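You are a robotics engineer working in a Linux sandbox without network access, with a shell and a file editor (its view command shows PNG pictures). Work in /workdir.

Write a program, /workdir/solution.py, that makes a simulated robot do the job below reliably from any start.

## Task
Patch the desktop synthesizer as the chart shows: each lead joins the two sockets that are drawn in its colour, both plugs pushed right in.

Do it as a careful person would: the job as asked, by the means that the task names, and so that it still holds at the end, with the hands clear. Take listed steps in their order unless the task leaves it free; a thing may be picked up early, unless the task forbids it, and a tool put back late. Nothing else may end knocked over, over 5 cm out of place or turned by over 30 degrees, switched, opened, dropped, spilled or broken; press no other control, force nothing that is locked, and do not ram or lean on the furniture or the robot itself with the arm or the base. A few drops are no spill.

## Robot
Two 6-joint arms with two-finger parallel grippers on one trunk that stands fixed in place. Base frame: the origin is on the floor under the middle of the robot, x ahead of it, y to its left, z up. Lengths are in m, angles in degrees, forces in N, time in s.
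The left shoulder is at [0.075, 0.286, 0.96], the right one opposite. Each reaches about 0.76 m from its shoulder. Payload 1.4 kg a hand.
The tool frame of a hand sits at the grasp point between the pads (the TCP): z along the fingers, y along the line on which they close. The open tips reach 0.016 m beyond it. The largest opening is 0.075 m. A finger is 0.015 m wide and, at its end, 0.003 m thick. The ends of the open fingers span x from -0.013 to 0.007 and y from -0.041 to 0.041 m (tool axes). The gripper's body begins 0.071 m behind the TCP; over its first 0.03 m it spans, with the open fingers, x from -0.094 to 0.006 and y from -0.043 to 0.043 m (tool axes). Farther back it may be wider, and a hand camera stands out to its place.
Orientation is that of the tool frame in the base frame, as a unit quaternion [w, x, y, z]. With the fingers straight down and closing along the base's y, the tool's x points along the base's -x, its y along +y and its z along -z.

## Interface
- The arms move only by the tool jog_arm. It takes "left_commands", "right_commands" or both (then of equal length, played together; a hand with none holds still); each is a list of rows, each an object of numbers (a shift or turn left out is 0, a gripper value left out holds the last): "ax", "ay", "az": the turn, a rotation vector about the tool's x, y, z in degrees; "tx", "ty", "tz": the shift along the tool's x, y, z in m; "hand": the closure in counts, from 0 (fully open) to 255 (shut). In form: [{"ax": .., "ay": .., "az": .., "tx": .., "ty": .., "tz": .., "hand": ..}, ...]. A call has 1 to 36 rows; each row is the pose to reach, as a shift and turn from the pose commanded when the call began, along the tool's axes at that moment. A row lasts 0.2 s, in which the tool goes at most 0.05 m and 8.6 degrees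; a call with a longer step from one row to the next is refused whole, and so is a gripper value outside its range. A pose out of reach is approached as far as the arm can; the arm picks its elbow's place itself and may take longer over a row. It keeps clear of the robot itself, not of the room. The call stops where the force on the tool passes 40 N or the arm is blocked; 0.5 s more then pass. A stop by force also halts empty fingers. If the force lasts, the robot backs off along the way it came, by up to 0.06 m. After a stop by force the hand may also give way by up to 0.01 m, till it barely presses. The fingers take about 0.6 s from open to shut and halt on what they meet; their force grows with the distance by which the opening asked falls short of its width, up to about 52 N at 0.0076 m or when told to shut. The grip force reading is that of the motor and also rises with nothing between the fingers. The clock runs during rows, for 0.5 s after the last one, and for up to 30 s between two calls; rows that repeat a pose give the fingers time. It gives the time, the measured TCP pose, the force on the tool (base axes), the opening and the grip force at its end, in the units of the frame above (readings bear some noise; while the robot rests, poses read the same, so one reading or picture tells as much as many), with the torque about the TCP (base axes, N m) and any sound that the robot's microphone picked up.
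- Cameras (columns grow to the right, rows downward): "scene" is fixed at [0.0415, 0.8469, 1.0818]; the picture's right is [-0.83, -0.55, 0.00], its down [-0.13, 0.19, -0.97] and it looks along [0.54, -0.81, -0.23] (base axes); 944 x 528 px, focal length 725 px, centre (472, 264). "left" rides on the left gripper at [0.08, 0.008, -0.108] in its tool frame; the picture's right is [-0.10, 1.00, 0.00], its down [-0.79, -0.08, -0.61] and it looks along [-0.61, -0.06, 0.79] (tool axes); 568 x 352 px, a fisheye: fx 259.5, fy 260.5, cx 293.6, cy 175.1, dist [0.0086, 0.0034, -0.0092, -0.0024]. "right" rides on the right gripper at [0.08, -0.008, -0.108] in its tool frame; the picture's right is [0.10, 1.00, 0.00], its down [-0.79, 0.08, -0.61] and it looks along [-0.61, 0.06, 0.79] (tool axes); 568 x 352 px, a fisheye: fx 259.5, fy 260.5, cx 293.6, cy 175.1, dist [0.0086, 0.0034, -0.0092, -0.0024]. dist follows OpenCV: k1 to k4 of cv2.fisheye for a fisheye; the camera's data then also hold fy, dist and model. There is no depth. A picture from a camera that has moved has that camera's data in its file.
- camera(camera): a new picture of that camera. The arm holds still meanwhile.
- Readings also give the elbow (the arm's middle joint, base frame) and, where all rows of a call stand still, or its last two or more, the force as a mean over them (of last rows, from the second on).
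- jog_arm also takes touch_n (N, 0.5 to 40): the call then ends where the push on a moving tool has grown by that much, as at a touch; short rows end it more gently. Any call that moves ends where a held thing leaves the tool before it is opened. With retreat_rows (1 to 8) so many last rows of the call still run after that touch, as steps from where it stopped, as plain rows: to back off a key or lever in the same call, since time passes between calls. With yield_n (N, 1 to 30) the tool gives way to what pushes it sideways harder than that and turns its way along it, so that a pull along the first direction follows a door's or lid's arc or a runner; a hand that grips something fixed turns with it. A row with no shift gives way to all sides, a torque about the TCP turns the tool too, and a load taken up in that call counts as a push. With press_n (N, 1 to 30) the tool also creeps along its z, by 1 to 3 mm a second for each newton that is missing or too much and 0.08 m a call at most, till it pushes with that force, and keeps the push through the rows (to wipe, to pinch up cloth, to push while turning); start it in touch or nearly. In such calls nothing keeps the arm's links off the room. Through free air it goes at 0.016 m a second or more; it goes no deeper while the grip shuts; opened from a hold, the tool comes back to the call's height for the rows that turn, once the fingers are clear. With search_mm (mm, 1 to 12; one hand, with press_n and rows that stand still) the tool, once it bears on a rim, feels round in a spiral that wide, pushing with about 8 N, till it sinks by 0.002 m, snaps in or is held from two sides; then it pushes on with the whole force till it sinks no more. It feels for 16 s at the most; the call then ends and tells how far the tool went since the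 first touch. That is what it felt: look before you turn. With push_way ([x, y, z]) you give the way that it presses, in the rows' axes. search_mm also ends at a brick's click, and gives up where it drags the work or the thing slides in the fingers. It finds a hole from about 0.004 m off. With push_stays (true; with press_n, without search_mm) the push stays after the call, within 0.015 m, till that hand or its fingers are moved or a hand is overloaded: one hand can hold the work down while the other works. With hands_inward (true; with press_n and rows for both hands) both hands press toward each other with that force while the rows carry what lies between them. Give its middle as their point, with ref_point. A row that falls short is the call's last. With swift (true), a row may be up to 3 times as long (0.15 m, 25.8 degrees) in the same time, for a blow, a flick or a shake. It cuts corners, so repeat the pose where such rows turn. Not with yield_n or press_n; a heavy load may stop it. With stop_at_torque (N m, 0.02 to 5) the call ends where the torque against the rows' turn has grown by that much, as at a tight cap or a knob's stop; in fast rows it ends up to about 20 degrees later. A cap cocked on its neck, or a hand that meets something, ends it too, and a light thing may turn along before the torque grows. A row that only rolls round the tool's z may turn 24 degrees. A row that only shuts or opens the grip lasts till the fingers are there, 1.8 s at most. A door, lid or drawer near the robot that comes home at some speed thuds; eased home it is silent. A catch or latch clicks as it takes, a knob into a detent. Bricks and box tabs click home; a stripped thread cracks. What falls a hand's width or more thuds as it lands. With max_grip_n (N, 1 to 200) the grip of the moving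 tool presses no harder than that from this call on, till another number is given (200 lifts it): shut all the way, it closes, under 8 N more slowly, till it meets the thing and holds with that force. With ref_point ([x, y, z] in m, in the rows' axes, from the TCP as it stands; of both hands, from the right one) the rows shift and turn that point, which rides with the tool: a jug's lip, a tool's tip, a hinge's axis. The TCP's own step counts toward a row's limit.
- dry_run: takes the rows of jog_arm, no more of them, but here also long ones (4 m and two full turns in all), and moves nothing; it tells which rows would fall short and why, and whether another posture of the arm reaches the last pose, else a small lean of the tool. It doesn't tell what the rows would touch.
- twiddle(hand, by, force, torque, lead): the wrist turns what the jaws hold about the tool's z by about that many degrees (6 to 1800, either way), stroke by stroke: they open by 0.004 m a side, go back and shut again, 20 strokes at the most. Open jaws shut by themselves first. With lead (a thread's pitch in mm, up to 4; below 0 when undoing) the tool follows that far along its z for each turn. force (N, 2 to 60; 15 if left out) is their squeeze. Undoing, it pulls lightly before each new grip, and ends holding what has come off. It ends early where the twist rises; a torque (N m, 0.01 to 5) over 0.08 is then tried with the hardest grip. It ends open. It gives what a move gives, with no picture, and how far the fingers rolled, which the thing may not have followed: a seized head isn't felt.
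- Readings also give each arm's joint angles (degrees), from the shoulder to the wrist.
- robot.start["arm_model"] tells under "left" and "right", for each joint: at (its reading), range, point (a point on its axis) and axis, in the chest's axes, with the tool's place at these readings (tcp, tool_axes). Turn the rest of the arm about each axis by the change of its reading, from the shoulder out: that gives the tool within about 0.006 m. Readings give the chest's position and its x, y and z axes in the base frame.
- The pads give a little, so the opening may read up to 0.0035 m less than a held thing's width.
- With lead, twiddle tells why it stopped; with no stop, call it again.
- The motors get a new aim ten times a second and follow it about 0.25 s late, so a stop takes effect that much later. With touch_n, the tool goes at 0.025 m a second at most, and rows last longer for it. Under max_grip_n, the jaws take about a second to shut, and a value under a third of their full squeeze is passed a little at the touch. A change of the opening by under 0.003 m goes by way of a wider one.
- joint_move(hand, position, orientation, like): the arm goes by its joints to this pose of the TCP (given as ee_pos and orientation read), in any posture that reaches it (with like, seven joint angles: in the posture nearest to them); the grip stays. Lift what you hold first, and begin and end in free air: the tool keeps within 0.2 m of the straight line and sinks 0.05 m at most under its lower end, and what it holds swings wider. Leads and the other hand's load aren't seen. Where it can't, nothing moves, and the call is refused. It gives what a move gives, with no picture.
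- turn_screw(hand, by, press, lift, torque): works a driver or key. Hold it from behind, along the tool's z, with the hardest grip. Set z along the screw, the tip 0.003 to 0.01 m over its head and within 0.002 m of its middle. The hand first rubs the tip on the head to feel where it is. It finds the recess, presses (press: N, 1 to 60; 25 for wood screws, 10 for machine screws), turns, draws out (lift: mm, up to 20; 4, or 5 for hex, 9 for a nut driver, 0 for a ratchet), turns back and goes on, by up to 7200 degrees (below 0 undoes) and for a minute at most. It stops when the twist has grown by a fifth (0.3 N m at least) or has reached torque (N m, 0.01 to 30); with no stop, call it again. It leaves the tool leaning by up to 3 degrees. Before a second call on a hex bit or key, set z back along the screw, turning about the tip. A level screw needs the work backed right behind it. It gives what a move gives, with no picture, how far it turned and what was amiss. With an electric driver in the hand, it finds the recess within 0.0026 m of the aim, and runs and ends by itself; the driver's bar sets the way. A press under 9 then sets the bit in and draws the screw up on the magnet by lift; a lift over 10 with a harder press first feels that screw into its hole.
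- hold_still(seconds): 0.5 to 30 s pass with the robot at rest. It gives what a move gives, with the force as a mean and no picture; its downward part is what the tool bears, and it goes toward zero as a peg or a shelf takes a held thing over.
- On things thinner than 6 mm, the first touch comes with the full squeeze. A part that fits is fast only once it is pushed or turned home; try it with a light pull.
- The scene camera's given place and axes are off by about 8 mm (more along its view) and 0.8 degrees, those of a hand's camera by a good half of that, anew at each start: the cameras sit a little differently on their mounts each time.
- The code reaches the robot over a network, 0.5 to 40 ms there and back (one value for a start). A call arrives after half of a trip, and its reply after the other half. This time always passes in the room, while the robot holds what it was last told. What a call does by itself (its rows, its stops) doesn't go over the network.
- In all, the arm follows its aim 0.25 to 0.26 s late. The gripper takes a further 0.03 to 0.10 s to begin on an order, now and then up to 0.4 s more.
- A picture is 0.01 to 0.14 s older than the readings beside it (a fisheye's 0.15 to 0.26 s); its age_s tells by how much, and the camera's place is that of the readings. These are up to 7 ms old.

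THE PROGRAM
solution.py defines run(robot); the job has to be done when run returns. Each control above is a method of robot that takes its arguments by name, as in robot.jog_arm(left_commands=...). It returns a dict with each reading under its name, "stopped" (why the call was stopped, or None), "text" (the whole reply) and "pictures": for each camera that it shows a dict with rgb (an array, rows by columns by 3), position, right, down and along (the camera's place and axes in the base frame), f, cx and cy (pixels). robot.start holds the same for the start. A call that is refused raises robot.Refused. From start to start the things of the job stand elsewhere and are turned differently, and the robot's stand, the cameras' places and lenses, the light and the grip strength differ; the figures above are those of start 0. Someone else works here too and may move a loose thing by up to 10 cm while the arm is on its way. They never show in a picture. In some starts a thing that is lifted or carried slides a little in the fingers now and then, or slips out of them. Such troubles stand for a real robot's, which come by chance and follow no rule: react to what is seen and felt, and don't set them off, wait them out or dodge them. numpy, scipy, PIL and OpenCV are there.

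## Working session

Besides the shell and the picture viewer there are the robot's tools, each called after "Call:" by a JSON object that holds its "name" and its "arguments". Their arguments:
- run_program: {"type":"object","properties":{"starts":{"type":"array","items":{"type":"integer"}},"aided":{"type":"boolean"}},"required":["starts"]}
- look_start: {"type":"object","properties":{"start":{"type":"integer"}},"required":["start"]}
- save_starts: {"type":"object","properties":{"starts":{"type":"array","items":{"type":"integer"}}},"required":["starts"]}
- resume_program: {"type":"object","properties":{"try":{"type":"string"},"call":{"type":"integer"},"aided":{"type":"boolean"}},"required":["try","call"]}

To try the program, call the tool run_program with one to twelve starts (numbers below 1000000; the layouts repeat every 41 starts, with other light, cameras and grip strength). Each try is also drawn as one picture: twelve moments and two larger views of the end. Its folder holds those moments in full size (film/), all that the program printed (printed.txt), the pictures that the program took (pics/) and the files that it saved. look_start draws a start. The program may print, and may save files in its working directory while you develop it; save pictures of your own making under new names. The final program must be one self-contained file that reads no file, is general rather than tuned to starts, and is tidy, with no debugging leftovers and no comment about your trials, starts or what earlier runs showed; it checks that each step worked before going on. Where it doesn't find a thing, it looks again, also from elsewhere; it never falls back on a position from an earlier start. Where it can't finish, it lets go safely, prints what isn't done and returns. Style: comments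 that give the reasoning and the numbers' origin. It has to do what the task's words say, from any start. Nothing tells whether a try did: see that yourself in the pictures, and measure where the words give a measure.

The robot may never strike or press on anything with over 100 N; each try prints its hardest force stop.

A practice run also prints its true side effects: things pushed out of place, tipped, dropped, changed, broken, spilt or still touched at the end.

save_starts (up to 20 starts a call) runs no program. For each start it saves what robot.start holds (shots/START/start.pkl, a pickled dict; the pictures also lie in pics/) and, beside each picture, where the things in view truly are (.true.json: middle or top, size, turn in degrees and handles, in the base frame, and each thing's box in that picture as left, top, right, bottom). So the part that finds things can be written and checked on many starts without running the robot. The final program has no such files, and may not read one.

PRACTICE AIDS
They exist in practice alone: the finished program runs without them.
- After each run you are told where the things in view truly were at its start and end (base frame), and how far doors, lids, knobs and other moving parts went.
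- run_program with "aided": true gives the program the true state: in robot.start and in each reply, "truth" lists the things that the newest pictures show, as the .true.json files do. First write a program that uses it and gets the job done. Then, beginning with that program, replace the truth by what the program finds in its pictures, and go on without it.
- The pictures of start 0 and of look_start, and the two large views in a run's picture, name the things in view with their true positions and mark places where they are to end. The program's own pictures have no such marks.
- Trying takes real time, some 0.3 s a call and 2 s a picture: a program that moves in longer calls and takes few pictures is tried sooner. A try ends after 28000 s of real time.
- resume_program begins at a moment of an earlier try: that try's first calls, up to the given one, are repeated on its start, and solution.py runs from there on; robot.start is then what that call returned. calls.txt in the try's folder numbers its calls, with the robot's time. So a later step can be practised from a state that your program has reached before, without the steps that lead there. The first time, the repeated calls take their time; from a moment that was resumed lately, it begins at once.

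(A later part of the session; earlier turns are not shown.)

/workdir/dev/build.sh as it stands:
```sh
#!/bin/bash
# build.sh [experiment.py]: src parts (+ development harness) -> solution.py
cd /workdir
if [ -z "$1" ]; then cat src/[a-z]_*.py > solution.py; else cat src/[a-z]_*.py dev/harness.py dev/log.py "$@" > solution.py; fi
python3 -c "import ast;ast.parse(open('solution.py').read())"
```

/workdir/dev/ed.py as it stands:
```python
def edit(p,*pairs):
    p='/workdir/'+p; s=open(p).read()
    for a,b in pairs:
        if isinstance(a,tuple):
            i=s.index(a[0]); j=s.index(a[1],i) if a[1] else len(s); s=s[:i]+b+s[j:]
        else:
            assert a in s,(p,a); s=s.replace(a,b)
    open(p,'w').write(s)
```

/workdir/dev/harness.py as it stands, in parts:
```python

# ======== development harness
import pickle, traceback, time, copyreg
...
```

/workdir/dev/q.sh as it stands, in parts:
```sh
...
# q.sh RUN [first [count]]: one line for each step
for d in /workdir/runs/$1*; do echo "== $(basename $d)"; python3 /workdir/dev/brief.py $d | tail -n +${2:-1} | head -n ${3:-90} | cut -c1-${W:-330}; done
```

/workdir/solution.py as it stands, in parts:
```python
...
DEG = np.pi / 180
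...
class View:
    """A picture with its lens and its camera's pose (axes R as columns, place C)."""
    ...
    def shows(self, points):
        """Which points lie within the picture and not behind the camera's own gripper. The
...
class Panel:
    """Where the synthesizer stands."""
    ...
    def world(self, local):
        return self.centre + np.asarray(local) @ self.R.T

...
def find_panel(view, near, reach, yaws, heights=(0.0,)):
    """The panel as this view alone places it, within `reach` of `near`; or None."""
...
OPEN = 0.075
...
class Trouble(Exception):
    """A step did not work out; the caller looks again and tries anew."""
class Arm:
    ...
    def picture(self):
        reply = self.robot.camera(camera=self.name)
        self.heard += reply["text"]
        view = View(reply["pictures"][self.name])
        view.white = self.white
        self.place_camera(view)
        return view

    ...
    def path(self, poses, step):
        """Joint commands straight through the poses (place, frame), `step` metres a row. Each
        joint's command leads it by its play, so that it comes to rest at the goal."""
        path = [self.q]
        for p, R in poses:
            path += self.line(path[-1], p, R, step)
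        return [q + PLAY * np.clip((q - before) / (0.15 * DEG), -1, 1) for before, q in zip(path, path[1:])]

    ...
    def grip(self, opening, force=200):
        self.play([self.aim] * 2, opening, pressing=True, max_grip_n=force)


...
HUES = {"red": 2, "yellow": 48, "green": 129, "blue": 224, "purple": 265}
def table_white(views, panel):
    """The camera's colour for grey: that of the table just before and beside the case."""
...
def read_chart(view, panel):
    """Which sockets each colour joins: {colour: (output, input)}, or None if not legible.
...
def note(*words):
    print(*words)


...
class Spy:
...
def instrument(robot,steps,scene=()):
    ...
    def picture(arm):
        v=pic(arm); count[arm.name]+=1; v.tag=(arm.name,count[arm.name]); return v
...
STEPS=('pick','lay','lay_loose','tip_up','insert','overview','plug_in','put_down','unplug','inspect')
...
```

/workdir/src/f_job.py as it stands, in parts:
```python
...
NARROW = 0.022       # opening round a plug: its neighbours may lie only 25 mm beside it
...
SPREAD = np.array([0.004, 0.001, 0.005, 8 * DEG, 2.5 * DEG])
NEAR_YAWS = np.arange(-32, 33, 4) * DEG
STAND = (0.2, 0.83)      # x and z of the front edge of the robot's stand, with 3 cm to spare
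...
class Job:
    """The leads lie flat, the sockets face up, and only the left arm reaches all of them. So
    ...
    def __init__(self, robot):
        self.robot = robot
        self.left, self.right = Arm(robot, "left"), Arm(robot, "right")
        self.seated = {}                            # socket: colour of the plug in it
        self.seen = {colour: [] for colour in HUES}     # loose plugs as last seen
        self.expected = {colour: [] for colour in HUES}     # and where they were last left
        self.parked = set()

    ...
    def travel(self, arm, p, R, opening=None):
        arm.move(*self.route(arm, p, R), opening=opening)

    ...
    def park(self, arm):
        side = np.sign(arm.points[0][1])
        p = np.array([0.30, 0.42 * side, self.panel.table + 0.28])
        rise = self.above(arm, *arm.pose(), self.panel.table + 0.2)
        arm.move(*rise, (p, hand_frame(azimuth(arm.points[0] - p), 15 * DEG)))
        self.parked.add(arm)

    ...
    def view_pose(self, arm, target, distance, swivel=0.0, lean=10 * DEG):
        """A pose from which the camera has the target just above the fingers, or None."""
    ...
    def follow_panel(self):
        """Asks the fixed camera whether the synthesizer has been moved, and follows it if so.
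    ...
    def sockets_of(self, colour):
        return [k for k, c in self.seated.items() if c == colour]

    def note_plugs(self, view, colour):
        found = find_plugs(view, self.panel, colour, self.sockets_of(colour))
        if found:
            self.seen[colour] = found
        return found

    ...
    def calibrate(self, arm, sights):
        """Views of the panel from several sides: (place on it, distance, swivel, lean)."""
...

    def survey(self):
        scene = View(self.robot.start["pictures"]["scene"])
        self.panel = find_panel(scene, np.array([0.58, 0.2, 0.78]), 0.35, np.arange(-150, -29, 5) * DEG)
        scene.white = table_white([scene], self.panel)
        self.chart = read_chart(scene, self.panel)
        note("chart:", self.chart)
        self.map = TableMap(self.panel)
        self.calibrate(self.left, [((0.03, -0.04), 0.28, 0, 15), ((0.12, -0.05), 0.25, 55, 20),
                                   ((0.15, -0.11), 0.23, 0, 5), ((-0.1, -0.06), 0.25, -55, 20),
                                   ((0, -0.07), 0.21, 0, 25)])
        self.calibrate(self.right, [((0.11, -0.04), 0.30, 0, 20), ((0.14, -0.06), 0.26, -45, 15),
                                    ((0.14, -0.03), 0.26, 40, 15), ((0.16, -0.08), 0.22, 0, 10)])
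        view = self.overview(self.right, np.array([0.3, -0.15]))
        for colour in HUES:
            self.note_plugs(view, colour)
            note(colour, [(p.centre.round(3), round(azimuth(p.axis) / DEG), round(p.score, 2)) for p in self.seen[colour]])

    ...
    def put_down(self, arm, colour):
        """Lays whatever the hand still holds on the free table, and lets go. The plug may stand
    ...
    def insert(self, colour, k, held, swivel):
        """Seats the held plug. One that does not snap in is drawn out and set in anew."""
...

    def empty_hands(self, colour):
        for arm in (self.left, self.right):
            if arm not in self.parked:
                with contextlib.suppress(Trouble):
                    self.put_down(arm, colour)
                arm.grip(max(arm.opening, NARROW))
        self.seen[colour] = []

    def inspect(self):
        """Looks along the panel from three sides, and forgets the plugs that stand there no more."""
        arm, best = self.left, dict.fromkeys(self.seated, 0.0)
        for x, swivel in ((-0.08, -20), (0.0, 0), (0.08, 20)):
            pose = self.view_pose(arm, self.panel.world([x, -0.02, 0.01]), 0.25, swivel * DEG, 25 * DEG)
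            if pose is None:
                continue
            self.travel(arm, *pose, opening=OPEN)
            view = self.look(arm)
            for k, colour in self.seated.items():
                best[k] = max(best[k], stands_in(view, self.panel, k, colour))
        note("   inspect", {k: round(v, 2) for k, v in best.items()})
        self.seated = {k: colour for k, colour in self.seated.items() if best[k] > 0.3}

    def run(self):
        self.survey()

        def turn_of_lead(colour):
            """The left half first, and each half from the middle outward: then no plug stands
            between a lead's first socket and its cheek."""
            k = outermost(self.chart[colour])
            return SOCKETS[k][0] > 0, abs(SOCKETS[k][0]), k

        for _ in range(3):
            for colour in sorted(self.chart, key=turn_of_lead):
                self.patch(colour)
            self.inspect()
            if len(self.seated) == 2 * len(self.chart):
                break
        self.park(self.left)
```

View /workdir/start0/pics/000_scene.png

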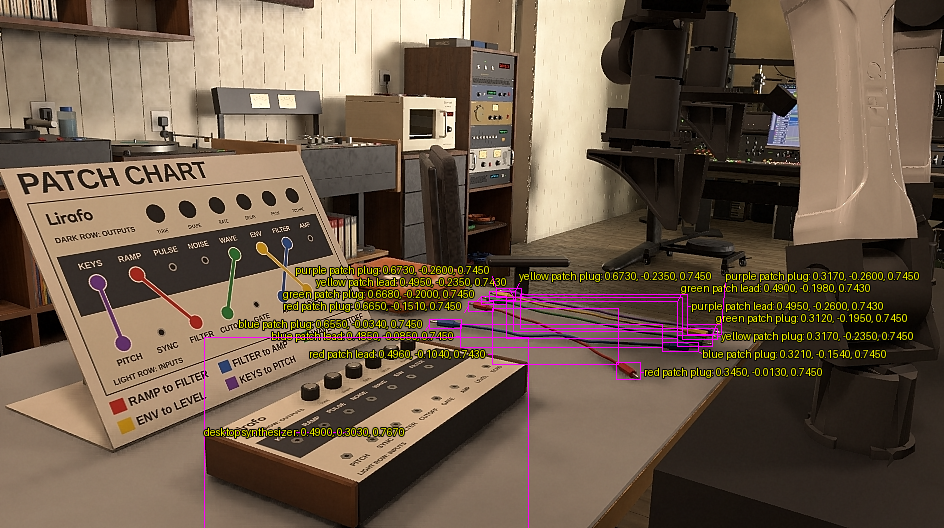

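```bash
cd /workdir && cat > tmp/e1.py <<'EOF'
import sys; sys.path.insert(0,'/workdir/dev')
from ed import edit
edit('src/f_job.py',
("""        self.seated = {}                            # socket: colour of the plug in it
""","""        self.panel, self.chart = Panel(TABLE_MIDDLE, -90 * DEG), None      # until they are found
        self.seated = {}                            # socket: colour of the plug in it
"""),
("""NEAR_YAWS = np.arange""","""TABLE_MIDDLE = np.array([0.58, 0.2, 0.78])      # the panel is sought within 0.35 m of this
NEAR_YAWS = np.arange"""),
(("    def survey(self):","        self.map = TableMap"),'''    def wide_views(self):
        """Pictures of the whole table, for as long as more are asked for: by the fixed camera, by
        the same with the arms out of its way, then by the left hand from several places."""
        yield View(self.robot.start["pictures"]["scene"])
        for arm in (self.left, self.right):
            self.park(arm)
        yield View(self.robot.camera(camera="scene")["pictures"]["scene"])
        for aside, distance in itertools.product((0, 0.12, -0.12), (0.36, 0.3)):
            pose = self.view_pose(self.left, self.panel.world([aside, 0.04, 0.04]), distance, lean=20 * DEG)
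            if pose is not None:
                self.travel(self.left, *pose, opening=OPEN)
                yield self.left.picture()

    def survey(self):
        """Finds the panel, reads the chart, calibrates both arms and notes where the plugs lie."""
        panel = None
        for view in self.wide_views():
            panel = panel or find_panel(view, TABLE_MIDDLE, 0.35, np.arange(-150, -29, 5) * DEG)
            if panel:
                self.panel, view.white = panel, table_white([view], panel)
                self.chart = read_chart(view, panel)
            if self.chart:
                break
        else:
            raise Trouble("the chart cannot be read" if panel else "the synthesizer is not found")
        note("chart:", self.chart)
'''),
("""        for colour in HUES:
            self.note_plugs(view, colour)
            note(""","""        for colour in HUES if view else ():
            self.note_plugs(view, colour)
            note("""),
(("    def empty_hands(self, colour):","    def inspect"),'''    def empty_hands(self, colour):
        for arm in (self.left, self.right):
            if arm not in self.parked:
                with contextlib.suppress(Trouble):
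                    self.put_down(arm, colour)
                arm.grip(max(arm.opening, NARROW))
        self.seen[colour] = []

'''),
("""            self.inspect()
            if len(self.seated) == 2 * len(self.chart):
                break
        self.park(self.left)
""","""            with contextlib.suppress(Trouble):
                self.inspect()
                if not self.undone():
                    return

    def undone(self):
        return [colour for colour in HUES if len(self.sockets_of(colour)) < 2]

    def clear_hands(self):
        for arm in (self.left, self.right):
            if arm not in self.parked:
                with contextlib.suppress(Trouble):
                    arm.grip(max(arm.opening, NARROW))
                    self.park(arm)


def run(robot):
    job = Job(robot)
    try:
        job.run()
    except Trouble as why:
        print("Stopped:", why)
    job.clear_hands()
    if job.undone():
        print("Not done: these leads are not patched:", ", ".join(job.undone()))
    else:
        print("Done: all five leads are patched as the chart shows.")
"""))
EOF
python3 tmp/e1.py
cat > dev/full.py <<'EOF'
def experiment(robot):
    instrument(robot,STEPS,('insert',))
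    real_run(robot)
EOF
sed -i 's/^# ======== development harness/# ======== development harness\nreal_run = run/' dev/harness.py
cat > dev/e_wide.py <<'EOF'
def experiment(robot):
    instrument(robot,STEPS,('insert',))
    job=Job(robot)
    for i,view in enumerate(job.wide_views()):
        panel=find_panel(view, TABLE_MIDDLE, 0.35, np.arange(-150, -29, 5) * DEG)
        print(i,panel and (panel.centre,panel.yaw/DEG))
        if i==2 and panel: job.panel=panel
        if panel:
            view.white=table_white([view],panel); print('   ',read_chart(view,panel))
EOF
dev/build.sh dev/e_wide.py; grep -n "real_run" solution.py
```

```text
1698:real_run = run
```

Call:
{"name": "run_program", "arguments": {"starts": [7,10], "aided": true}}

```text
start 7: the program ran to its end; ended at 24 s after 15 calls; force stops 0; side effects: none; picture: runs/050_start7/film.png
truly, at the start (base frame, m): red patch lead middle [0.521, -0.132, 0.743]; red patch plug middle [0.343, -0.128, 0.745], turned -86.0 degrees; red patch plug middle [0.699, -0.135, 0.745], turned 93.0 degrees; blue patch lead middle [0.545, -0.185, 0.743]; blue patch plug middle [0.367, -0.185, 0.745], turned -85.0 degrees; blue patch plug middle [0.723, -0.185, 0.745], turned 94.0 degrees; green patch lead middle [0.545, -0.21, 0.743]; green patch plug middle [0.367, -0.21, 0.745], turned -84.0 degrees; green patch plug middle [0.723, -0.21, 0.745], turned 94.0 degrees; yellow patch lead middle [0.545, -0.235, 0.743]; yellow patch plug middle [0.367, -0.235, 0.745], turned -84.0 degrees; yellow patch plug middle [0.723, -0.235, 0.745], turned 95.0 degrees; purple patch lead middle [0.545, -0.26, 0.743]; purple patch plug middle [0.367, -0.26, 0.745], turned -84.0 degrees; purple patch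 plug middle [0.723, -0.26, 0.745], turned 95.0 degrees; desktop synthesizer middle [0.569, 0.305, 0.767], turned -72.0 degrees
truly, at the end (base frame, m): red patch lead middle [0.521, -0.132, 0.743]; red patch plug middle [0.343, -0.128, 0.745], turned -86.0 degrees; red patch plug middle [0.699, -0.135, 0.745], turned 93.0 degrees; blue patch lead middle [0.545, -0.185, 0.743]; blue patch plug middle [0.367, -0.185, 0.745], turned -85.0 degrees; blue patch plug middle [0.723, -0.185, 0.745], turned 94.0 degrees; green patch lead middle [0.545, -0.21, 0.743]; green patch plug middle [0.367, -0.21, 0.745], turned -84.0 degrees; green patch plug middle [0.723, -0.21, 0.745], turned 94.0 degrees; yellow patch lead middle [0.545, -0.235, 0.743]; yellow patch plug middle [0.367, -0.235, 0.745], turned -84.0 degrees; yellow patch plug middle [0.723, -0.235, 0.745], turned 95.0 degrees; purple patch lead middle [0.545, -0.26, 0.743]; purple patch plug middle [0.367, -0.26, 0.745], turned -84.0 degrees; purple patch plug middle [0.723, -0.26, 0.745], turned 95.0 degrees; desktop synthesizer middle [0.569, 0.305, 0.767], turned -72.0 degrees

start 10: the program ran to its end; ended at 23 s after 15 calls; force stops 0; side effects: none; picture: runs/050_start10/film.png
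truly, at the start (base frame, m): red patch lead middle [0.416, 0.007, 0.744]; red patch plug middle [0.244, -0.031, 0.745], turned -84.0 degrees; red patch plug middle [0.589, 0.049, 0.745], turned 104.0 degrees; blue patch lead middle [0.438, -0.058, 0.743]; blue patch plug middle [0.261, -0.076, 0.745], turned -80.0 degrees; blue patch plug middle [0.615, -0.04, 0.745], turned 100.0 degrees; green patch lead middle [0.421, 0.021, 0.743]; green patch plug middle [0.245, 0.028, 0.745], turned -80.0 degrees; green patch plug middle [0.598, 0.007, 0.745], turned 95.0 degrees; yellow patch lead middle [0.433, -0.118, 0.743]; yellow patch plug middle [0.255, -0.107, 0.745], turned -89.0 degrees; yellow patch plug middle [0.611, -0.129, 0.745], turned 91.0 degrees; purple patch lead middle [0.415, -0.164, 0.743]; purple patch plug middle [0.237, -0.167, 0.745], turned -85.0 degrees; purple patch plug middle [0.593, -0.162, 0.745], turned 95.0 degrees; desktop synthesizer middle [0.442, 0.421, 0.767], turned -85.0 degrees
truly, at the end (base frame, m): red patch lead middle [0.416, 0.007, 0.744]; red patch plug middle [0.244, -0.031, 0.745], turned -84.0 degrees; red patch plug middle [0.589, 0.049, 0.745], turned 104.0 degrees; blue patch lead middle [0.438, -0.058, 0.743]; blue patch plug middle [0.261, -0.076, 0.745], turned -80.0 degrees; blue patch plug middle [0.615, -0.04, 0.745], turned 100.0 degrees; green patch lead middle [0.421, 0.021, 0.743]; green patch plug middle [0.245, 0.028, 0.745], turned -80.0 degrees; green patch plug middle [0.598, 0.007, 0.745], turned 95.0 degrees; yellow patch lead middle [0.433, -0.118, 0.743]; yellow patch plug middle [0.255, -0.107, 0.745], turned -89.0 degrees; yellow patch plug middle [0.611, -0.129, 0.745], turned 91.0 degrees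; purple patch lead middle [0.415, -0.164, 0.743]; purple patch plug middle [0.237, -0.167, 0.745], turned -85.0 degrees; purple patch plug middle [0.593, -0.162, 0.745], turned 95.0 degrees; desktop synthesizer middle [0.442, 0.421, 0.767], turned -85.0 degrees
```

```bash
cd /workdir; for d in runs/050*; do grep -v '^\s*$' $d/printed.txt | cut -c1-200; ls $d/pics | grep png | tr '\n' ' '; done; cat dev/sh.py
```

```text
0 (array([0.449, 0.422, 0.778]), np.float64(-84.10712757633749))
    {'red': (1, 10), 'yellow': (5, 14), 'green': (4, 11), 'blue': (6, 13), 'purple': (0, 8)}
1 (array([0.449, 0.422, 0.778]), np.float64(-84.09822420798608))
    {'red': (1, 10), 'yellow': (5, 14), 'green': (4, 11), 'blue': (6, 13), 'purple': (0, 8)}
2 None
3 None
4 None
5 None
6 None
7 None
calls 15
000_left.png 000_right.png 000_scene.png 004_scene.png 006_left.png 009_left.png 011_left.png 013_left.png 016_left.png 018_left.png 0 (array([0.575, 0.3  , 0.786]), np.float64(-72.0895053973738))
    {'red': (1, 10), 'yellow': (5, 14), 'green': (4, 11), 'blue': (6, 13), 'purple': (0, 8)}
1 (array([0.575, 0.3  , 0.786]), np.float64(-72.08190740987834))
    {'red': (1, 10), 'yellow': (5, 14), 'green': (4, 11), 'blue': (6, 13), 'purple': (0, 8)}
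2 (array([0.571, 0.297, 0.786]), np.float64(-70.90491270832806))
    None
3 (array([0.574, 0.302, 0.789]), np.float64(-70.44736698099366))
    None
4 (array([0.57 , 0.296, 0.786]), np.float64(-70.8244501165396))
    None
5 (array([0.57 , 0.298, 0.786]), np.float64(-71.0326484750981))
    None
6 (array([0.579, 0.304, 0.793]), np.float64(-70.4545953978461))
    None
7 (array([0.578, 0.304, 0.792]), np.float64(-70.62071703084455))
    None
calls 15
000_left.png 000_right.png 000_scene.png 004_scene.png 006_left.png 009_left.png 011_left.png 014_left.png 016_left.png 018_left.png import sys; from u import *
# usage: sh.py run cam ncols scale [x0 y0 x1 y1] [first last]
run,cam,n,k=sys.argv[1],sys.argv[2],int(sys.argv[3]),float(sys.argv[4])
d=glob.glob('/workdir/runs/%s*'%run)[0]
fs=[f for f in sorted(glob.glob(d+'/pics/*.png'),key=lambda f:int(os.path.basename(f).split('_')[0])) if any(c in os.path.basename(f) for c in cam.split(','))]
a=list(map(int,sys.argv[5:]))
if len(a) in (2,6): fs=[f for f in fs if a[-2]<=int(os.path.basename(f).split('_')[0])<=a[-1]]
ims=[]
for f in fs:
    im=cv2.imread(f)
    if len(a)>=4: im=im[a[1]:a[3],a[0]:a[2]]
    im=(255*(im/255.)**.8).astype(np.uint8)
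    im=cv2.resize(im,None,fx=k,fy=k,interpolation=cv2.INTER_CUBIC if k>1 else cv2.INTER_AREA)
    cv2.putText(im,os.path.basename(f)[:-4],(4,16),0,.55,(0,255,255),1); ims.append(im)
sheet(ims,n,'/workdir/tmp/a.png'); print(len(ims))
```

```bash
cd /workdir/dev && python3 sh.py 050_start7 left 3 0.8 && cp ../tmp/a.png ../tmp/b.png && python3 sh.py 050_start10 left 3 0.8 && python3 -c "
import cv2,numpy as np
a=cv2.imread('../tmp/a.png');b=cv2.imread('../tmp/b.png');cv2.imwrite('../tmp/a.png',np.vstack([a[:564],b[:564]]))"
```

```text
7
7
```

View /workdir/tmp/a.png

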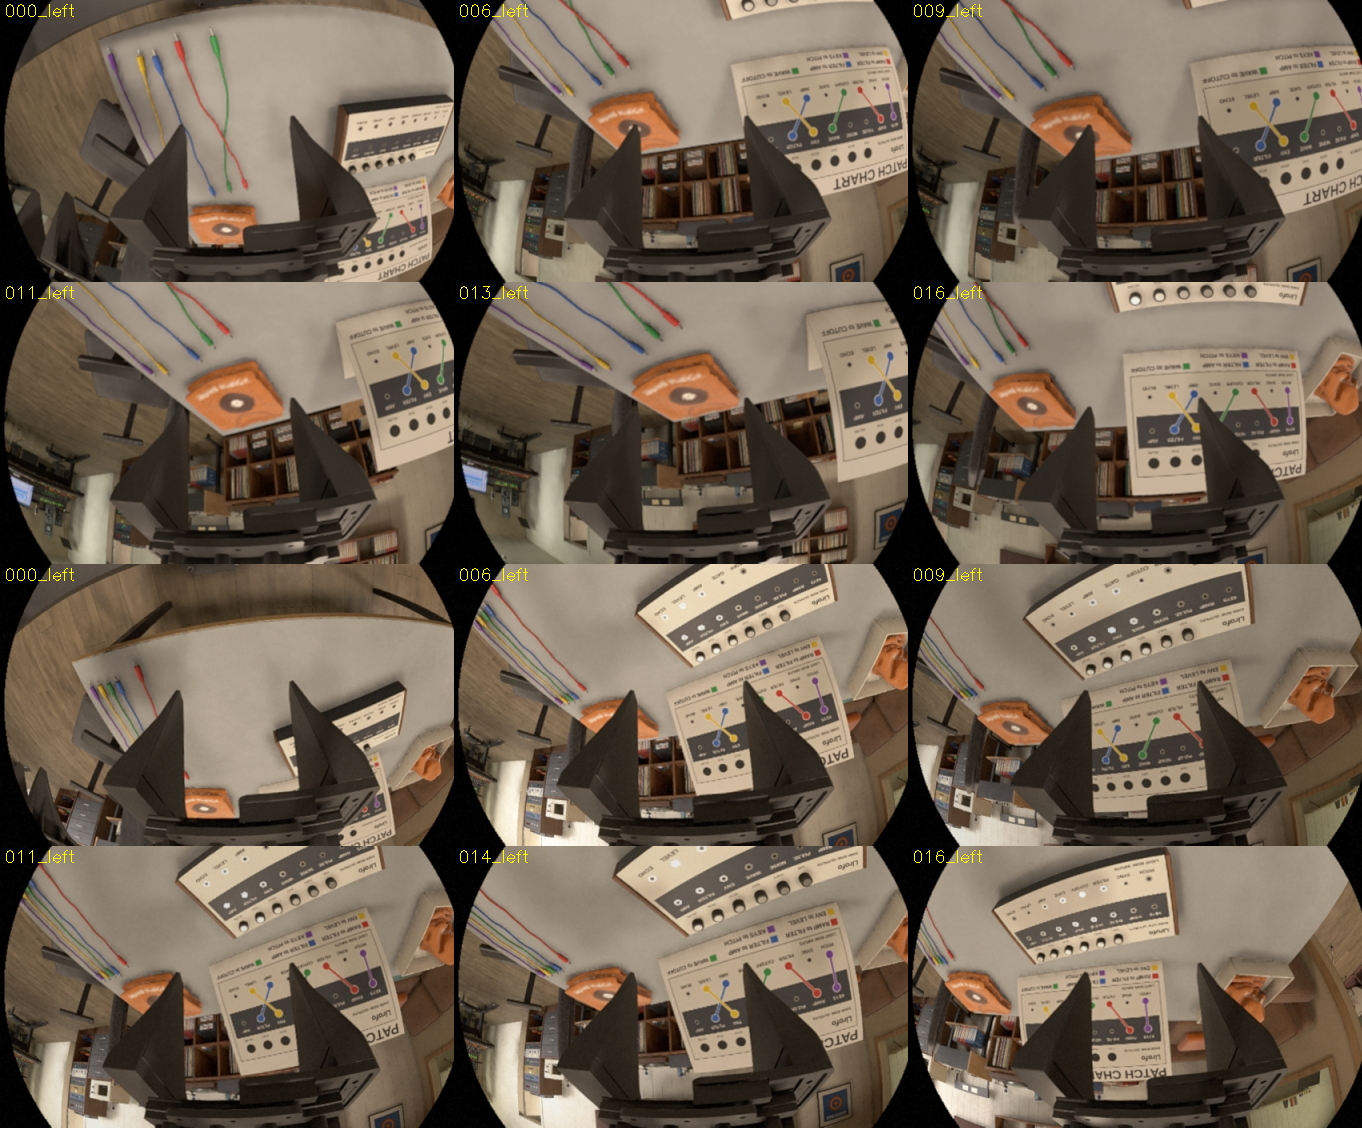

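```bash
cd /workdir && cat > tmp/e1.py <<'EOF'
import sys; sys.path.insert(0,'/workdir/dev')
from ed import edit
edit('src/f_job.py',
(("    def wide_views(self):","        self.map = TableMap"),'''    def wide_views(self, targets):
        """Pictures for as long as more are asked for: by the fixed camera, by the same with the
        arms out of its way, then by the left hand, aimed at these targets."""
        yield View(self.robot.start["pictures"]["scene"])
        for arm in (self.left, self.right):
            self.park(arm)
        yield View(self.robot.camera(camera="scene")["pictures"]["scene"])
        for target in targets:
            pose = self.view_pose(self.left, target, 0.33)
            if pose is not None:
                self.travel(self.left, *pose, opening=OPEN)
                yield self.left.picture()

    def locate_panel(self):
        for view in self.wide_views(TABLE_MIDDLE + [(-0.07, y, 0) for y in (0.05, 0.2, -0.1)]):
            panel = find_panel(view, TABLE_MIDDLE, 0.35, np.arange(-150, -29, 5) * DEG)
            if panel:
                return panel
        raise Trouble("the synthesizer is not found")

    def study_chart(self):
        for view in self.wide_views(self.panel.world([(x, 0.3, 0.12) for x in (0, -0.06, 0.06)])):
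            if view.white is None:
                view.white = table_white([view], self.panel)
            chart = read_chart(view, self.panel)
            if chart:
                return chart
        raise Trouble("the chart cannot be read")

    def survey(self):
        """Finds the panel, calibrates both arms on it, reads the chart and notes the plugs."""
        self.panel = self.locate_panel()
'''),
("""        self.calibrate(self.right, [((0.11""","""        self.chart = self.study_chart()
        note("chart:", self.chart)
        self.calibrate(self.right, [((0.11"""))
EOF
python3 tmp/e1.py
cat > dev/e_wide.py <<'EOF'
def experiment(robot):
    instrument(robot,STEPS,('insert',))
    wv=Job.wide_views
    def wv2(self,targets):
        for i,v in enumerate(wv(self,targets)):
            if i>1: print('view',i,robot.n); yield v
    Job.wide_views=wv2
    job=Job(robot)
    job.survey()
    print(job.panel.centre,job.panel.yaw/DEG)
    print('scene', job.follow_panel(), job.panel.centre)
EOF
dev/build.sh dev/e_wide.py
```

```text
(no output)
```

Call:
{"name": "run_program", "arguments": {"starts": [7,10], "aided": true}}

```text
start 7: the program ran to its end; ended at 65 s after 32 calls; force stops 0; side effects: none; picture: runs/051_start7/film.png
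truly, at the start (base frame, m): red patch lead middle [0.521, -0.132, 0.743]; red patch plug middle [0.343, -0.128, 0.745], turned -86.0 degrees; red patch plug middle [0.699, -0.135, 0.745], turned 93.0 degrees; blue patch lead middle [0.545, -0.185, 0.743]; blue patch plug middle [0.367, -0.185, 0.745], turned -85.0 degrees; blue patch plug middle [0.723, -0.185, 0.745], turned 94.0 degrees; green patch lead middle [0.545, -0.21, 0.743]; green patch plug middle [0.367, -0.21, 0.745], turned -84.0 degrees; green patch plug middle [0.723, -0.21, 0.745], turned 94.0 degrees; yellow patch lead middle [0.545, -0.235, 0.743]; yellow patch plug middle [0.367, -0.235, 0.745], turned -84.0 degrees; yellow patch plug middle [0.723, -0.235, 0.745], turned 95.0 degrees; purple patch lead middle [0.545, -0.26, 0.743]; purple patch plug middle [0.367, -0.26, 0.745], turned -84.0 degrees; purple patch plug middle [0.723, -0.26, 0.745], turned 95.0 degrees; desktop synthesizer middle [0.569, 0.305, 0.767], turned -72.0 degrees
truly, at the end (base frame, m): red patch lead middle [0.521, -0.132, 0.743]; red patch plug middle [0.343, -0.128, 0.745], turned -86.0 degrees; red patch plug middle [0.699, -0.135, 0.745], turned 93.0 degrees; blue patch lead middle [0.545, -0.185, 0.743]; blue patch plug middle [0.367, -0.185, 0.745], turned -85.0 degrees; blue patch plug middle [0.723, -0.185, 0.745], turned 94.0 degrees; green patch lead middle [0.545, -0.21, 0.743]; green patch plug middle [0.367, -0.21, 0.745], turned -84.0 degrees; green patch plug middle [0.723, -0.21, 0.745], turned 94.0 degrees; yellow patch lead middle [0.545, -0.235, 0.743]; yellow patch plug middle [0.367, -0.235, 0.745], turned -84.0 degrees; yellow patch plug middle [0.723, -0.235, 0.745], turned 95.0 degrees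; purple patch lead middle [0.545, -0.26, 0.743]; purple patch plug middle [0.367, -0.26, 0.745], turned -84.0 degrees; purple patch plug middle [0.723, -0.26, 0.745], turned 95.0 degrees; desktop synthesizer middle [0.569, 0.305, 0.767], turned -72.0 degrees

start 10: the program ran to its end; ended at 53 s after 30 calls; force stops 0; side effects: none; picture: runs/051_start10/film.png
truly, at the start (base frame, m): red patch lead middle [0.416, 0.007, 0.744]; red patch plug middle [0.244, -0.031, 0.745], turned -84.0 degrees; red patch plug middle [0.589, 0.049, 0.745], turned 104.0 degrees; blue patch lead middle [0.438, -0.058, 0.743]; blue patch plug middle [0.261, -0.076, 0.745], turned -80.0 degrees; blue patch plug middle [0.615, -0.04, 0.745], turned 100.0 degrees; green patch lead middle [0.421, 0.021, 0.743]; green patch plug middle [0.245, 0.028, 0.745], turned -80.0 degrees; green patch plug middle [0.598, 0.007, 0.745], turned 95.0 degrees; yellow patch lead middle [0.433, -0.118, 0.743]; yellow patch plug middle [0.255, -0.107, 0.745], turned -89.0 degrees; yellow patch plug middle [0.611, -0.129, 0.745], turned 91.0 degrees; purple patch lead middle [0.415, -0.164, 0.743]; purple patch plug middle [0.237, -0.167, 0.745], turned -85.0 degrees; purple patch plug middle [0.593, -0.162, 0.745], turned 95.0 degrees; desktop synthesizer middle [0.442, 0.421, 0.767], turned -85.0 degrees
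truly, at the end (base frame, m): red patch lead middle [0.416, 0.007, 0.744]; red patch plug middle [0.244, -0.031, 0.745], turned -84.0 degrees; red patch plug middle [0.589, 0.049, 0.745], turned 104.0 degrees; blue patch lead middle [0.438, -0.058, 0.743]; blue patch plug middle [0.261, -0.076, 0.745], turned -80.0 degrees; blue patch plug middle [0.615, -0.04, 0.745], turned 100.0 degrees; green patch lead middle [0.421, 0.021, 0.743]; green patch plug middle [0.245, 0.028, 0.745], turned -80.0 degrees; green patch plug middle [0.598, 0.007, 0.745], turned 95.0 degrees; yellow patch lead middle [0.433, -0.118, 0.743]; yellow patch plug middle [0.255, -0.107, 0.745], turned -89.0 degrees; yellow patch plug middle [0.611, -0.129, 0.745], turned 91.0 degrees; purple patch lead middle [0.415, -0.164, 0.743]; purple patch plug middle [0.237, -0.167, 0.745], turned -85.0 degrees; purple patch plug middle [0.593, -0.162, 0.745], turned 95.0 degrees; desktop synthesizer middle [0.442, 0.421, 0.767], turned -85.0 degrees
```

```bash
cd /workdir && for d in runs/051*; do grep -v '^\s*$' $d/printed.txt | cut -c1-200;  done
```

```text
view 2 5
view 2 20
chart: {'red': (1, 10), 'yellow': (5, 14), 'green': (4, 11), 'blue': (6, 13), 'purple': (0, 8)}
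#27 overview right [ 0.3  -0.15]
#29      r4 -  @ove
red [(array([ 0.236, -0.034,  0.753]), -175, 0.93)]
yellow [(array([ 0.248, -0.11 ,  0.753]), 177, 0.87)]
green [(array([0.236, 0.025, 0.753]), -173, 0.91)]
blue [(array([ 0.254, -0.079,  0.753]), -174, 0.95)]
purple [(array([ 0.231, -0.169,  0.753]), -179, 0.98)]
[0.437 0.427 0.787] -83.9072061926825
   scene share 1.1829268292682926
scene True [0.437 0.427 0.787]
calls 30
view 2 5
view 2 20
chart: {'red': (1, 10), 'yellow': (5, 14), 'green': (4, 11), 'blue': (6, 13), 'purple': (0, 8)}
#29 overview right [ 0.3  -0.15]
#31      r5 -  @ove
red [(array([ 0.347, -0.139,  0.753]), -179, 0.94)]
yellow [(array([ 0.372, -0.243,  0.755]), -176, 0.86), (array([ 0.713, -0.233,  0.753]), 2, 0.65)]
green [(array([ 0.374, -0.219,  0.753]), -178, 0.93), (array([ 0.711, -0.209,  0.754]), 1, 0.66)]
blue [(array([ 0.373, -0.195,  0.753]), -179, 0.97), (array([ 0.711, -0.186,  0.753]), 0, 0.71)]
purple [(array([ 0.375, -0.268,  0.753]), -178, 0.93), (array([ 0.712, -0.257,  0.754]), 1, 0.65)]
[0.571 0.301 0.788] -70.57888533234974
   scene share 1.1829268292682926
scene True [0.571 0.301 0.788]
calls 32
```

```bash
cd /workdir && dev/build.sh dev/full.py
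```

```text
(no output)
```

Call:
{"name": "run_program", "arguments": {"starts": [25,7,4,34,10,22], "aided": true}}

```text
start 25: the program ran to its end; ended at 2523 s after 1787 calls; force stops 0; side effects: pat purple a on the floor; pat purple b on the floor; picture: runs/052_start25/film.png
truly, at the start (base frame, m): red patch lead middle [0.56, 0.004, 0.743]; red patch plug middle [0.384, -0.023, 0.745], turned -76.0 degrees; red patch plug middle [0.736, 0.031, 0.745], turned 103.0 degrees; blue patch lead middle [0.59, -0.078, 0.743]; blue patch plug middle [0.412, -0.076, 0.745], turned -86.0 degrees; blue patch plug middle [0.768, -0.079, 0.745], turned 93.0 degrees; green patch lead middle [0.595, -0.16, 0.743]; green patch plug middle [0.417, -0.16, 0.745], turned -84.0 degrees; green patch plug middle [0.773, -0.16, 0.745], turned 94.0 degrees; yellow patch lead middle [0.595, -0.185, 0.743]; yellow patch plug middle [0.417, -0.185, 0.745], turned -84.0 degrees; yellow patch plug middle [0.773, -0.185, 0.745], turned 95.0 degrees; purple patch lead middle [0.595, -0.21, 0.743]; purple patch plug middle [0.417, -0.21, 0.745], turned -84.0 degrees; purple patch plug middle [0.773, -0.21, 0.745], turned 95.0 degrees; desktop synthesizer middle [0.558, 0.304, 0.767], turned -67.0 degrees
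truly, at the end (base frame, m): red patch lead middle [0.529, 0.355, 0.814]; red patch plug middle [0.512, 0.394, 0.794], turned 36.0 degrees; red patch plug middle [0.478, 0.335, 0.794], turned 119.0 degrees; blue patch lead middle [0.6, 0.224, 0.817]; blue patch plug middle [0.594, 0.228, 0.794], turned 26.0 degrees; blue patch plug middle [0.527, 0.236, 0.794], turned 155.0 degrees; green patch lead middle [0.575, 0.282, 0.83]; green patch plug middle [0.561, 0.294, 0.794], turned -16.0 degrees; green patch plug middle [0.494, 0.302, 0.794], turned 59.0 degrees; yellow patch lead middle [0.608, 0.235, 0.827]; yellow patch plug middle [0.544, 0.203, 0.794], turned -56.0 degrees; yellow patch plug middle [0.578, 0.261, 0.794], turned 153.0 degrees; purple patch lead middle [0.369, 0.581, 0.006]; purple patch plug middle [0.393, 0.482, 0.006], turned -174.0 degrees; purple patch plug middle [0.431, 0.663, 0.005], turned -134.0 degrees; desktop synthesizer middle [0.546, 0.307, 0.767], turned -64.0 degrees

start 7: the program ran to its end; ended at 1022 s after 734 calls; force stops 0; side effects: none; picture: runs/052_start7/film.png
truly, at the start (base frame, m): red patch lead middle [0.521, -0.132, 0.743]; red patch plug middle [0.343, -0.128, 0.745], turned -86.0 degrees; red patch plug middle [0.699, -0.135, 0.745], turned 93.0 degrees; blue patch lead middle [0.545, -0.185, 0.743]; blue patch plug middle [0.367, -0.185, 0.745], turned -85.0 degrees; blue patch plug middle [0.723, -0.185, 0.745], turned 94.0 degrees; green patch lead middle [0.545, -0.21, 0.743]; green patch plug middle [0.367, -0.21, 0.745], turned -84.0 degrees; green patch plug middle [0.723, -0.21, 0.745], turned 94.0 degrees; yellow patch lead middle [0.545, -0.235, 0.743]; yellow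 patch plug middle [0.367, -0.235, 0.745], turned -84.0 degrees; yellow patch plug middle [0.723, -0.235, 0.745], turned 95.0 degrees; purple patch lead middle [0.545, -0.26, 0.743]; purple patch plug middle [0.367, -0.26, 0.745], turned -84.0 degrees; purple patch plug middle [0.723, -0.26, 0.745], turned 95.0 degrees; desktop synthesizer middle [0.569, 0.305, 0.767], turned -72.0 degrees
truly, at the end (base frame, m): red patch lead middle [0.545, 0.361, 0.812]; red patch plug middle [0.548, 0.395, 0.794], turned 22.0 degrees; red patch plug middle [0.506, 0.343, 0.794], turned 154.0 degrees; blue patch lead middle [0.614, 0.214, 0.812]; blue patch plug middle [0.605, 0.22, 0.794], turned 18.0 degrees; blue patch plug middle [0.54, 0.237, 0.794], turned 104.0 degrees; green patch lead middle [0.594, 0.276, 0.833]; green patch plug middle [0.582, 0.29, 0.794], turned -70.0 degrees; green patch plug middle [0.518, 0.308, 0.794], turned 98.0 degrees; yellow patch lead middle [0.607, 0.212, 0.825]; yellow patch plug middle [0.552, 0.202, 0.794], turned 18.0 degrees; yellow patch plug middle [0.593, 0.255, 0.794], turned 150.0 degrees; purple patch lead middle [0.558, 0.446, 0.832]; purple patch plug middle [0.537, 0.431, 0.794], turned 17.0 degrees; purple patch plug middle [0.483, 0.414, 0.794], turned -66.0 degrees; desktop synthesizer middle [0.569, 0.305, 0.767], turned -72.0 degrees

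start 4: the program ran to its end; ended at 1015 s after 729 calls; force stops 0; side effects: none; picture: runs/052_start4/film.png
truly, at the start (base frame, m): red patch lead middle [0.564, -0.066, 0.743]; red patch plug middle [0.387, -0.076, 0.745], turned -82.0 degrees; red patch plug middle [0.742, -0.055, 0.745], turned 98.0 degrees; blue patch lead middle [0.595, -0.186, 0.743]; blue patch plug middle [0.417, -0.185, 0.745], turned -85.0 degrees; blue patch plug middle [0.773, -0.185, 0.745], turned 94.0 degrees; green patch lead middle [0.586, -0.114, 0.743]; green patch plug middle [0.409, -0.137, 0.745], turned -78.0 degrees; green patch plug middle [0.762, -0.091, 0.745], turned 101.0 degrees; yellow patch lead middle [0.586, -0.227, 0.743]; yellow patch plug middle [0.408, -0.23, 0.745], turned -85.0 degrees; yellow patch plug middle [0.764, -0.225, 0.745], turned 95.0 degrees; purple patch lead middle [0.595, -0.263, 0.743]; purple patch plug middle [0.417, -0.26, 0.745], turned -86.0 degrees; purple patch plug middle [0.773, -0.267, 0.745], turned 93.0 degrees; desktop synthesizer middle [0.558, 0.303, 0.767], turned -101.0 degrees
truly, at the end (base frame, m): red patch lead middle [0.596, 0.393, 0.826]; red patch plug middle [0.582, 0.393, 0.794], turned -12.0 degrees; red patch plug middle [0.52, 0.367, 0.794], turned -93.0 degrees; blue patch lead middle [0.541, 0.186, 0.817]; blue patch plug middle [0.548, 0.211, 0.794], turned -81.0 degrees; blue patch plug middle [0.499, 0.258, 0.794], turned 74.0 degrees; green patch lead middle [0.533, 0.328, 0.808]; green patch plug middle [0.562, 0.284, 0.794], turned -102.0 degrees; green patch plug middle [0.513, 0.33, 0.794], turned -95.0 degrees; yellow patch lead middle [0.545, 0.224, 0.812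]; yellow patch plug middle [0.493, 0.221, 0.794], turned -101.0 degrees; yellow patch plug middle [0.555, 0.247, 0.794], turned -56.0 degrees; purple patch lead middle [0.612, 0.423, 0.83]; purple patch plug middle [0.589, 0.429, 0.794], turned -100.0 degrees; purple patch plug middle [0.534, 0.439, 0.794], turned -51.0 degrees; desktop synthesizer middle [0.557, 0.303, 0.767], turned -101.0 degrees

start 34: the program ran to its end; ended at 922 s after 663 calls; force stops 0; side effects: none; picture: runs/052_start34/film.png
truly, at the start (base frame, m): red patch lead middle [0.531, -0.059, 0.743]; red patch plug middle [0.354, -0.076, 0.745], turned -80.0 degrees; red patch plug middle [0.708, -0.041, 0.745], turned 100.0 degrees; blue patch lead middle [0.514, -0.123, 0.743]; blue patch plug middle [0.336, -0.115, 0.745], turned -88.0 degrees; blue patch plug middle [0.692, -0.13, 0.745], turned 92.0 degrees; green patch lead middle [0.545, -0.16, 0.743]; green patch plug middle [0.367, -0.16, 0.745], turned -84.0 degrees; green patch plug middle [0.723, -0.16, 0.745], turned 94.0 degrees; yellow patch lead middle [0.545, -0.185, 0.743]; yellow patch plug middle [0.367, -0.185, 0.745], turned -84.0 degrees; yellow patch plug middle [0.723, -0.185, 0.745], turned 95.0 degrees; purple patch lead middle [0.545, -0.21, 0.743]; purple patch plug middle [0.367, -0.21, 0.745], turned -84.0 degrees; purple patch plug middle [0.723, -0.21, 0.745], turned 95.0 degrees; desktop synthesizer middle [0.532, 0.292, 0.767], turned -114.0 degrees
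truly, at the end (base frame, m): red patch lead middle [0.586, 0.371, 0.815]; red patch plug middle [0.577, 0.373, 0.794], turned -23.0 degrees; red patch plug middle [0.511, 0.362, 0.794], turned -153.0 degrees; blue patch lead middle [0.526, 0.201, 0.829]; blue patch plug middle [0.501, 0.204, 0.794], turned -25.0 degrees; blue patch plug middle [0.465, 0.261, 0.794], turned 61.0 degrees; green patch lead middle [0.54, 0.268, 0.826]; green patch plug middle [0.532, 0.272, 0.794], turned -115.0 degrees; green patch plug middle [0.496, 0.329, 0.794], turned 107.0 degrees; yellow patch lead middle [0.502, 0.193, 0.835]; yellow patch plug middle [0.45, 0.227, 0.794], turned -115.0 degrees; yellow patch plug middle [0.516, 0.238, 0.794], turned -26.0 degrees; purple patch lead middle [0.614, 0.401, 0.819]; purple patch plug middle [0.592, 0.407, 0.794], turned -25.0 degrees; purple patch plug middle [0.541, 0.43, 0.794], turned -154.0 degrees; desktop synthesizer middle [0.532, 0.292, 0.767], turned -114.0 degrees

start 10: the program ran to its end; ended at 911 s after 708 calls; force stops 0; side effects: none; picture: runs/052_start10/film.png
truly, at the start (base frame, m): red patch lead middle [0.416, 0.007, 0.744]; red patch plug middle [0.244, -0.031, 0.745], turned -84.0 degrees; red patch plug middle [0.589, 0.049, 0.745], turned 104.0 degrees; blue patch lead middle [0.438, -0.058, 0.743]; blue patch plug middle [0.261, -0.076, 0.745], turned -80.0 degrees; blue patch plug middle [0.615, -0.04, 0.745], turned 100.0 degrees; green patch lead middle [0.421, 0.021, 0.743]; green patch plug middle [0.245, 0.028, 0.745], turned -80.0 degrees; green patch plug middle [0.598, 0.007, 0.745], turned 95.0 degrees; yellow patch lead middle [0.433, -0.118, 0.743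]; yellow patch plug middle [0.255, -0.107, 0.745], turned -89.0 degrees; yellow patch plug middle [0.611, -0.129, 0.745], turned 91.0 degrees; purple patch lead middle [0.415, -0.164, 0.743]; purple patch plug middle [0.237, -0.167, 0.745], turned -85.0 degrees; purple patch plug middle [0.593, -0.162, 0.745], turned 95.0 degrees; desktop synthesizer middle [0.442, 0.421, 0.767], turned -85.0 degrees
truly, at the end (base frame, m): red patch lead middle [0.455, 0.522, 0.828]; red patch plug middle [0.442, 0.514, 0.794], turned 3.0 degrees; red patch plug middle [0.389, 0.472, 0.794], turned -31.0 degrees; blue patch lead middle [0.479, 0.342, 0.823]; blue patch plug middle [0.459, 0.33, 0.794], turned 5.0 degrees; blue patch plug middle [0.399, 0.362, 0.797], turned 93.0 degrees; green patch lead middle [0.416, 0.4, 0.809]; green patch plug middle [0.452, 0.404, 0.794], turned 6.0 degrees; green patch plug middle [0.393, 0.435, 0.794], turned -172.0 degrees; yellow patch lead middle [0.468, 0.329, 0.823]; yellow patch plug middle [0.403, 0.325, 0.794], turned 4.0 degrees; yellow patch plug middle [0.455, 0.367, 0.794], turned 137.0 degrees; purple patch lead middle [0.462, 0.548, 0.833]; purple patch plug middle [0.438, 0.551, 0.794], turned -41.0 degrees; purple patch plug middle [0.382, 0.546, 0.794], turned -79.0 degrees; desktop synthesizer middle [0.442, 0.421, 0.767], turned -85.0 degrees

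start 22: the program ran to its end; ended at 2121 s after 1430 calls; force stops 0; side effects: none; picture: runs/052_start22/film.png
truly, at the start (base frame, m): red patch lead middle [0.469, -0.009, 0.743]; red patch plug middle [0.292, 0.006, 0.745], turned -90.0 degrees; red patch plug middle [0.647, -0.023, 0.745], turned 90.0 degrees; blue patch lead middle [0.495, -0.085, 0.743]; blue patch plug middle [0.317, -0.085, 0.745], turned -85.0 degrees; blue patch plug middle [0.673, -0.085, 0.745], turned 94.0 degrees; green patch lead middle [0.495, -0.11, 0.743]; green patch plug middle [0.317, -0.11, 0.745], turned -84.0 degrees; green patch plug middle [0.673, -0.11, 0.745], turned 94.0 degrees; yellow patch lead middle [0.495, -0.135, 0.743]; yellow patch plug middle [0.317, -0.135, 0.745], turned -84.0 degrees; yellow patch plug middle [0.673, -0.135, 0.745], turned 95.0 degrees; purple patch lead middle [0.495, -0.16, 0.743]; purple patch plug middle [0.317, -0.16, 0.745], turned -84.0 degrees; purple patch plug middle [0.673, -0.16, 0.745], turned 95.0 degrees; desktop synthesizer middle [0.48, 0.411, 0.767], turned -90.0 degrees
truly, at the end (base frame, m): red patch lead middle [0.497, 0.453, 0.817]; red patch plug middle [0.487, 0.449, 0.794], turned 15.0 degrees; red patch plug middle [0.439, 0.401, 0.794], turned -110.0 degrees; blue patch lead middle [0.545, 0.265, 0.824]; blue patch plug middle [0.526, 0.268, 0.794], turned 13.0 degrees; blue patch plug middle [0.463, 0.292, 0.794], turned 94.0 degrees; green patch lead middle [0.484, 0.331, 0.815]; green patch plug middle [0.51, 0.34, 0.794], turned 14.0 degrees; green patch plug middle [0.447, 0.365, 0.794], turned -123.0 degrees; yellow patch lead middle [0.522, 0.136, 0.798]; yellow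 patch plug middle [0.471, 0.256, 0.796], turned 16.0 degrees; yellow patch plug middle [0.59, -0.001, 0.746], turned -88.0 degrees; purple patch lead middle [0.499, 0.502, 0.823]; purple patch plug middle [0.479, 0.485, 0.794], turned 11.0 degrees; purple patch plug middle [0.424, 0.473, 0.794], turned -70.0 degrees; desktop synthesizer middle [0.498, 0.357, 0.767], turned -78.0 degrees
```

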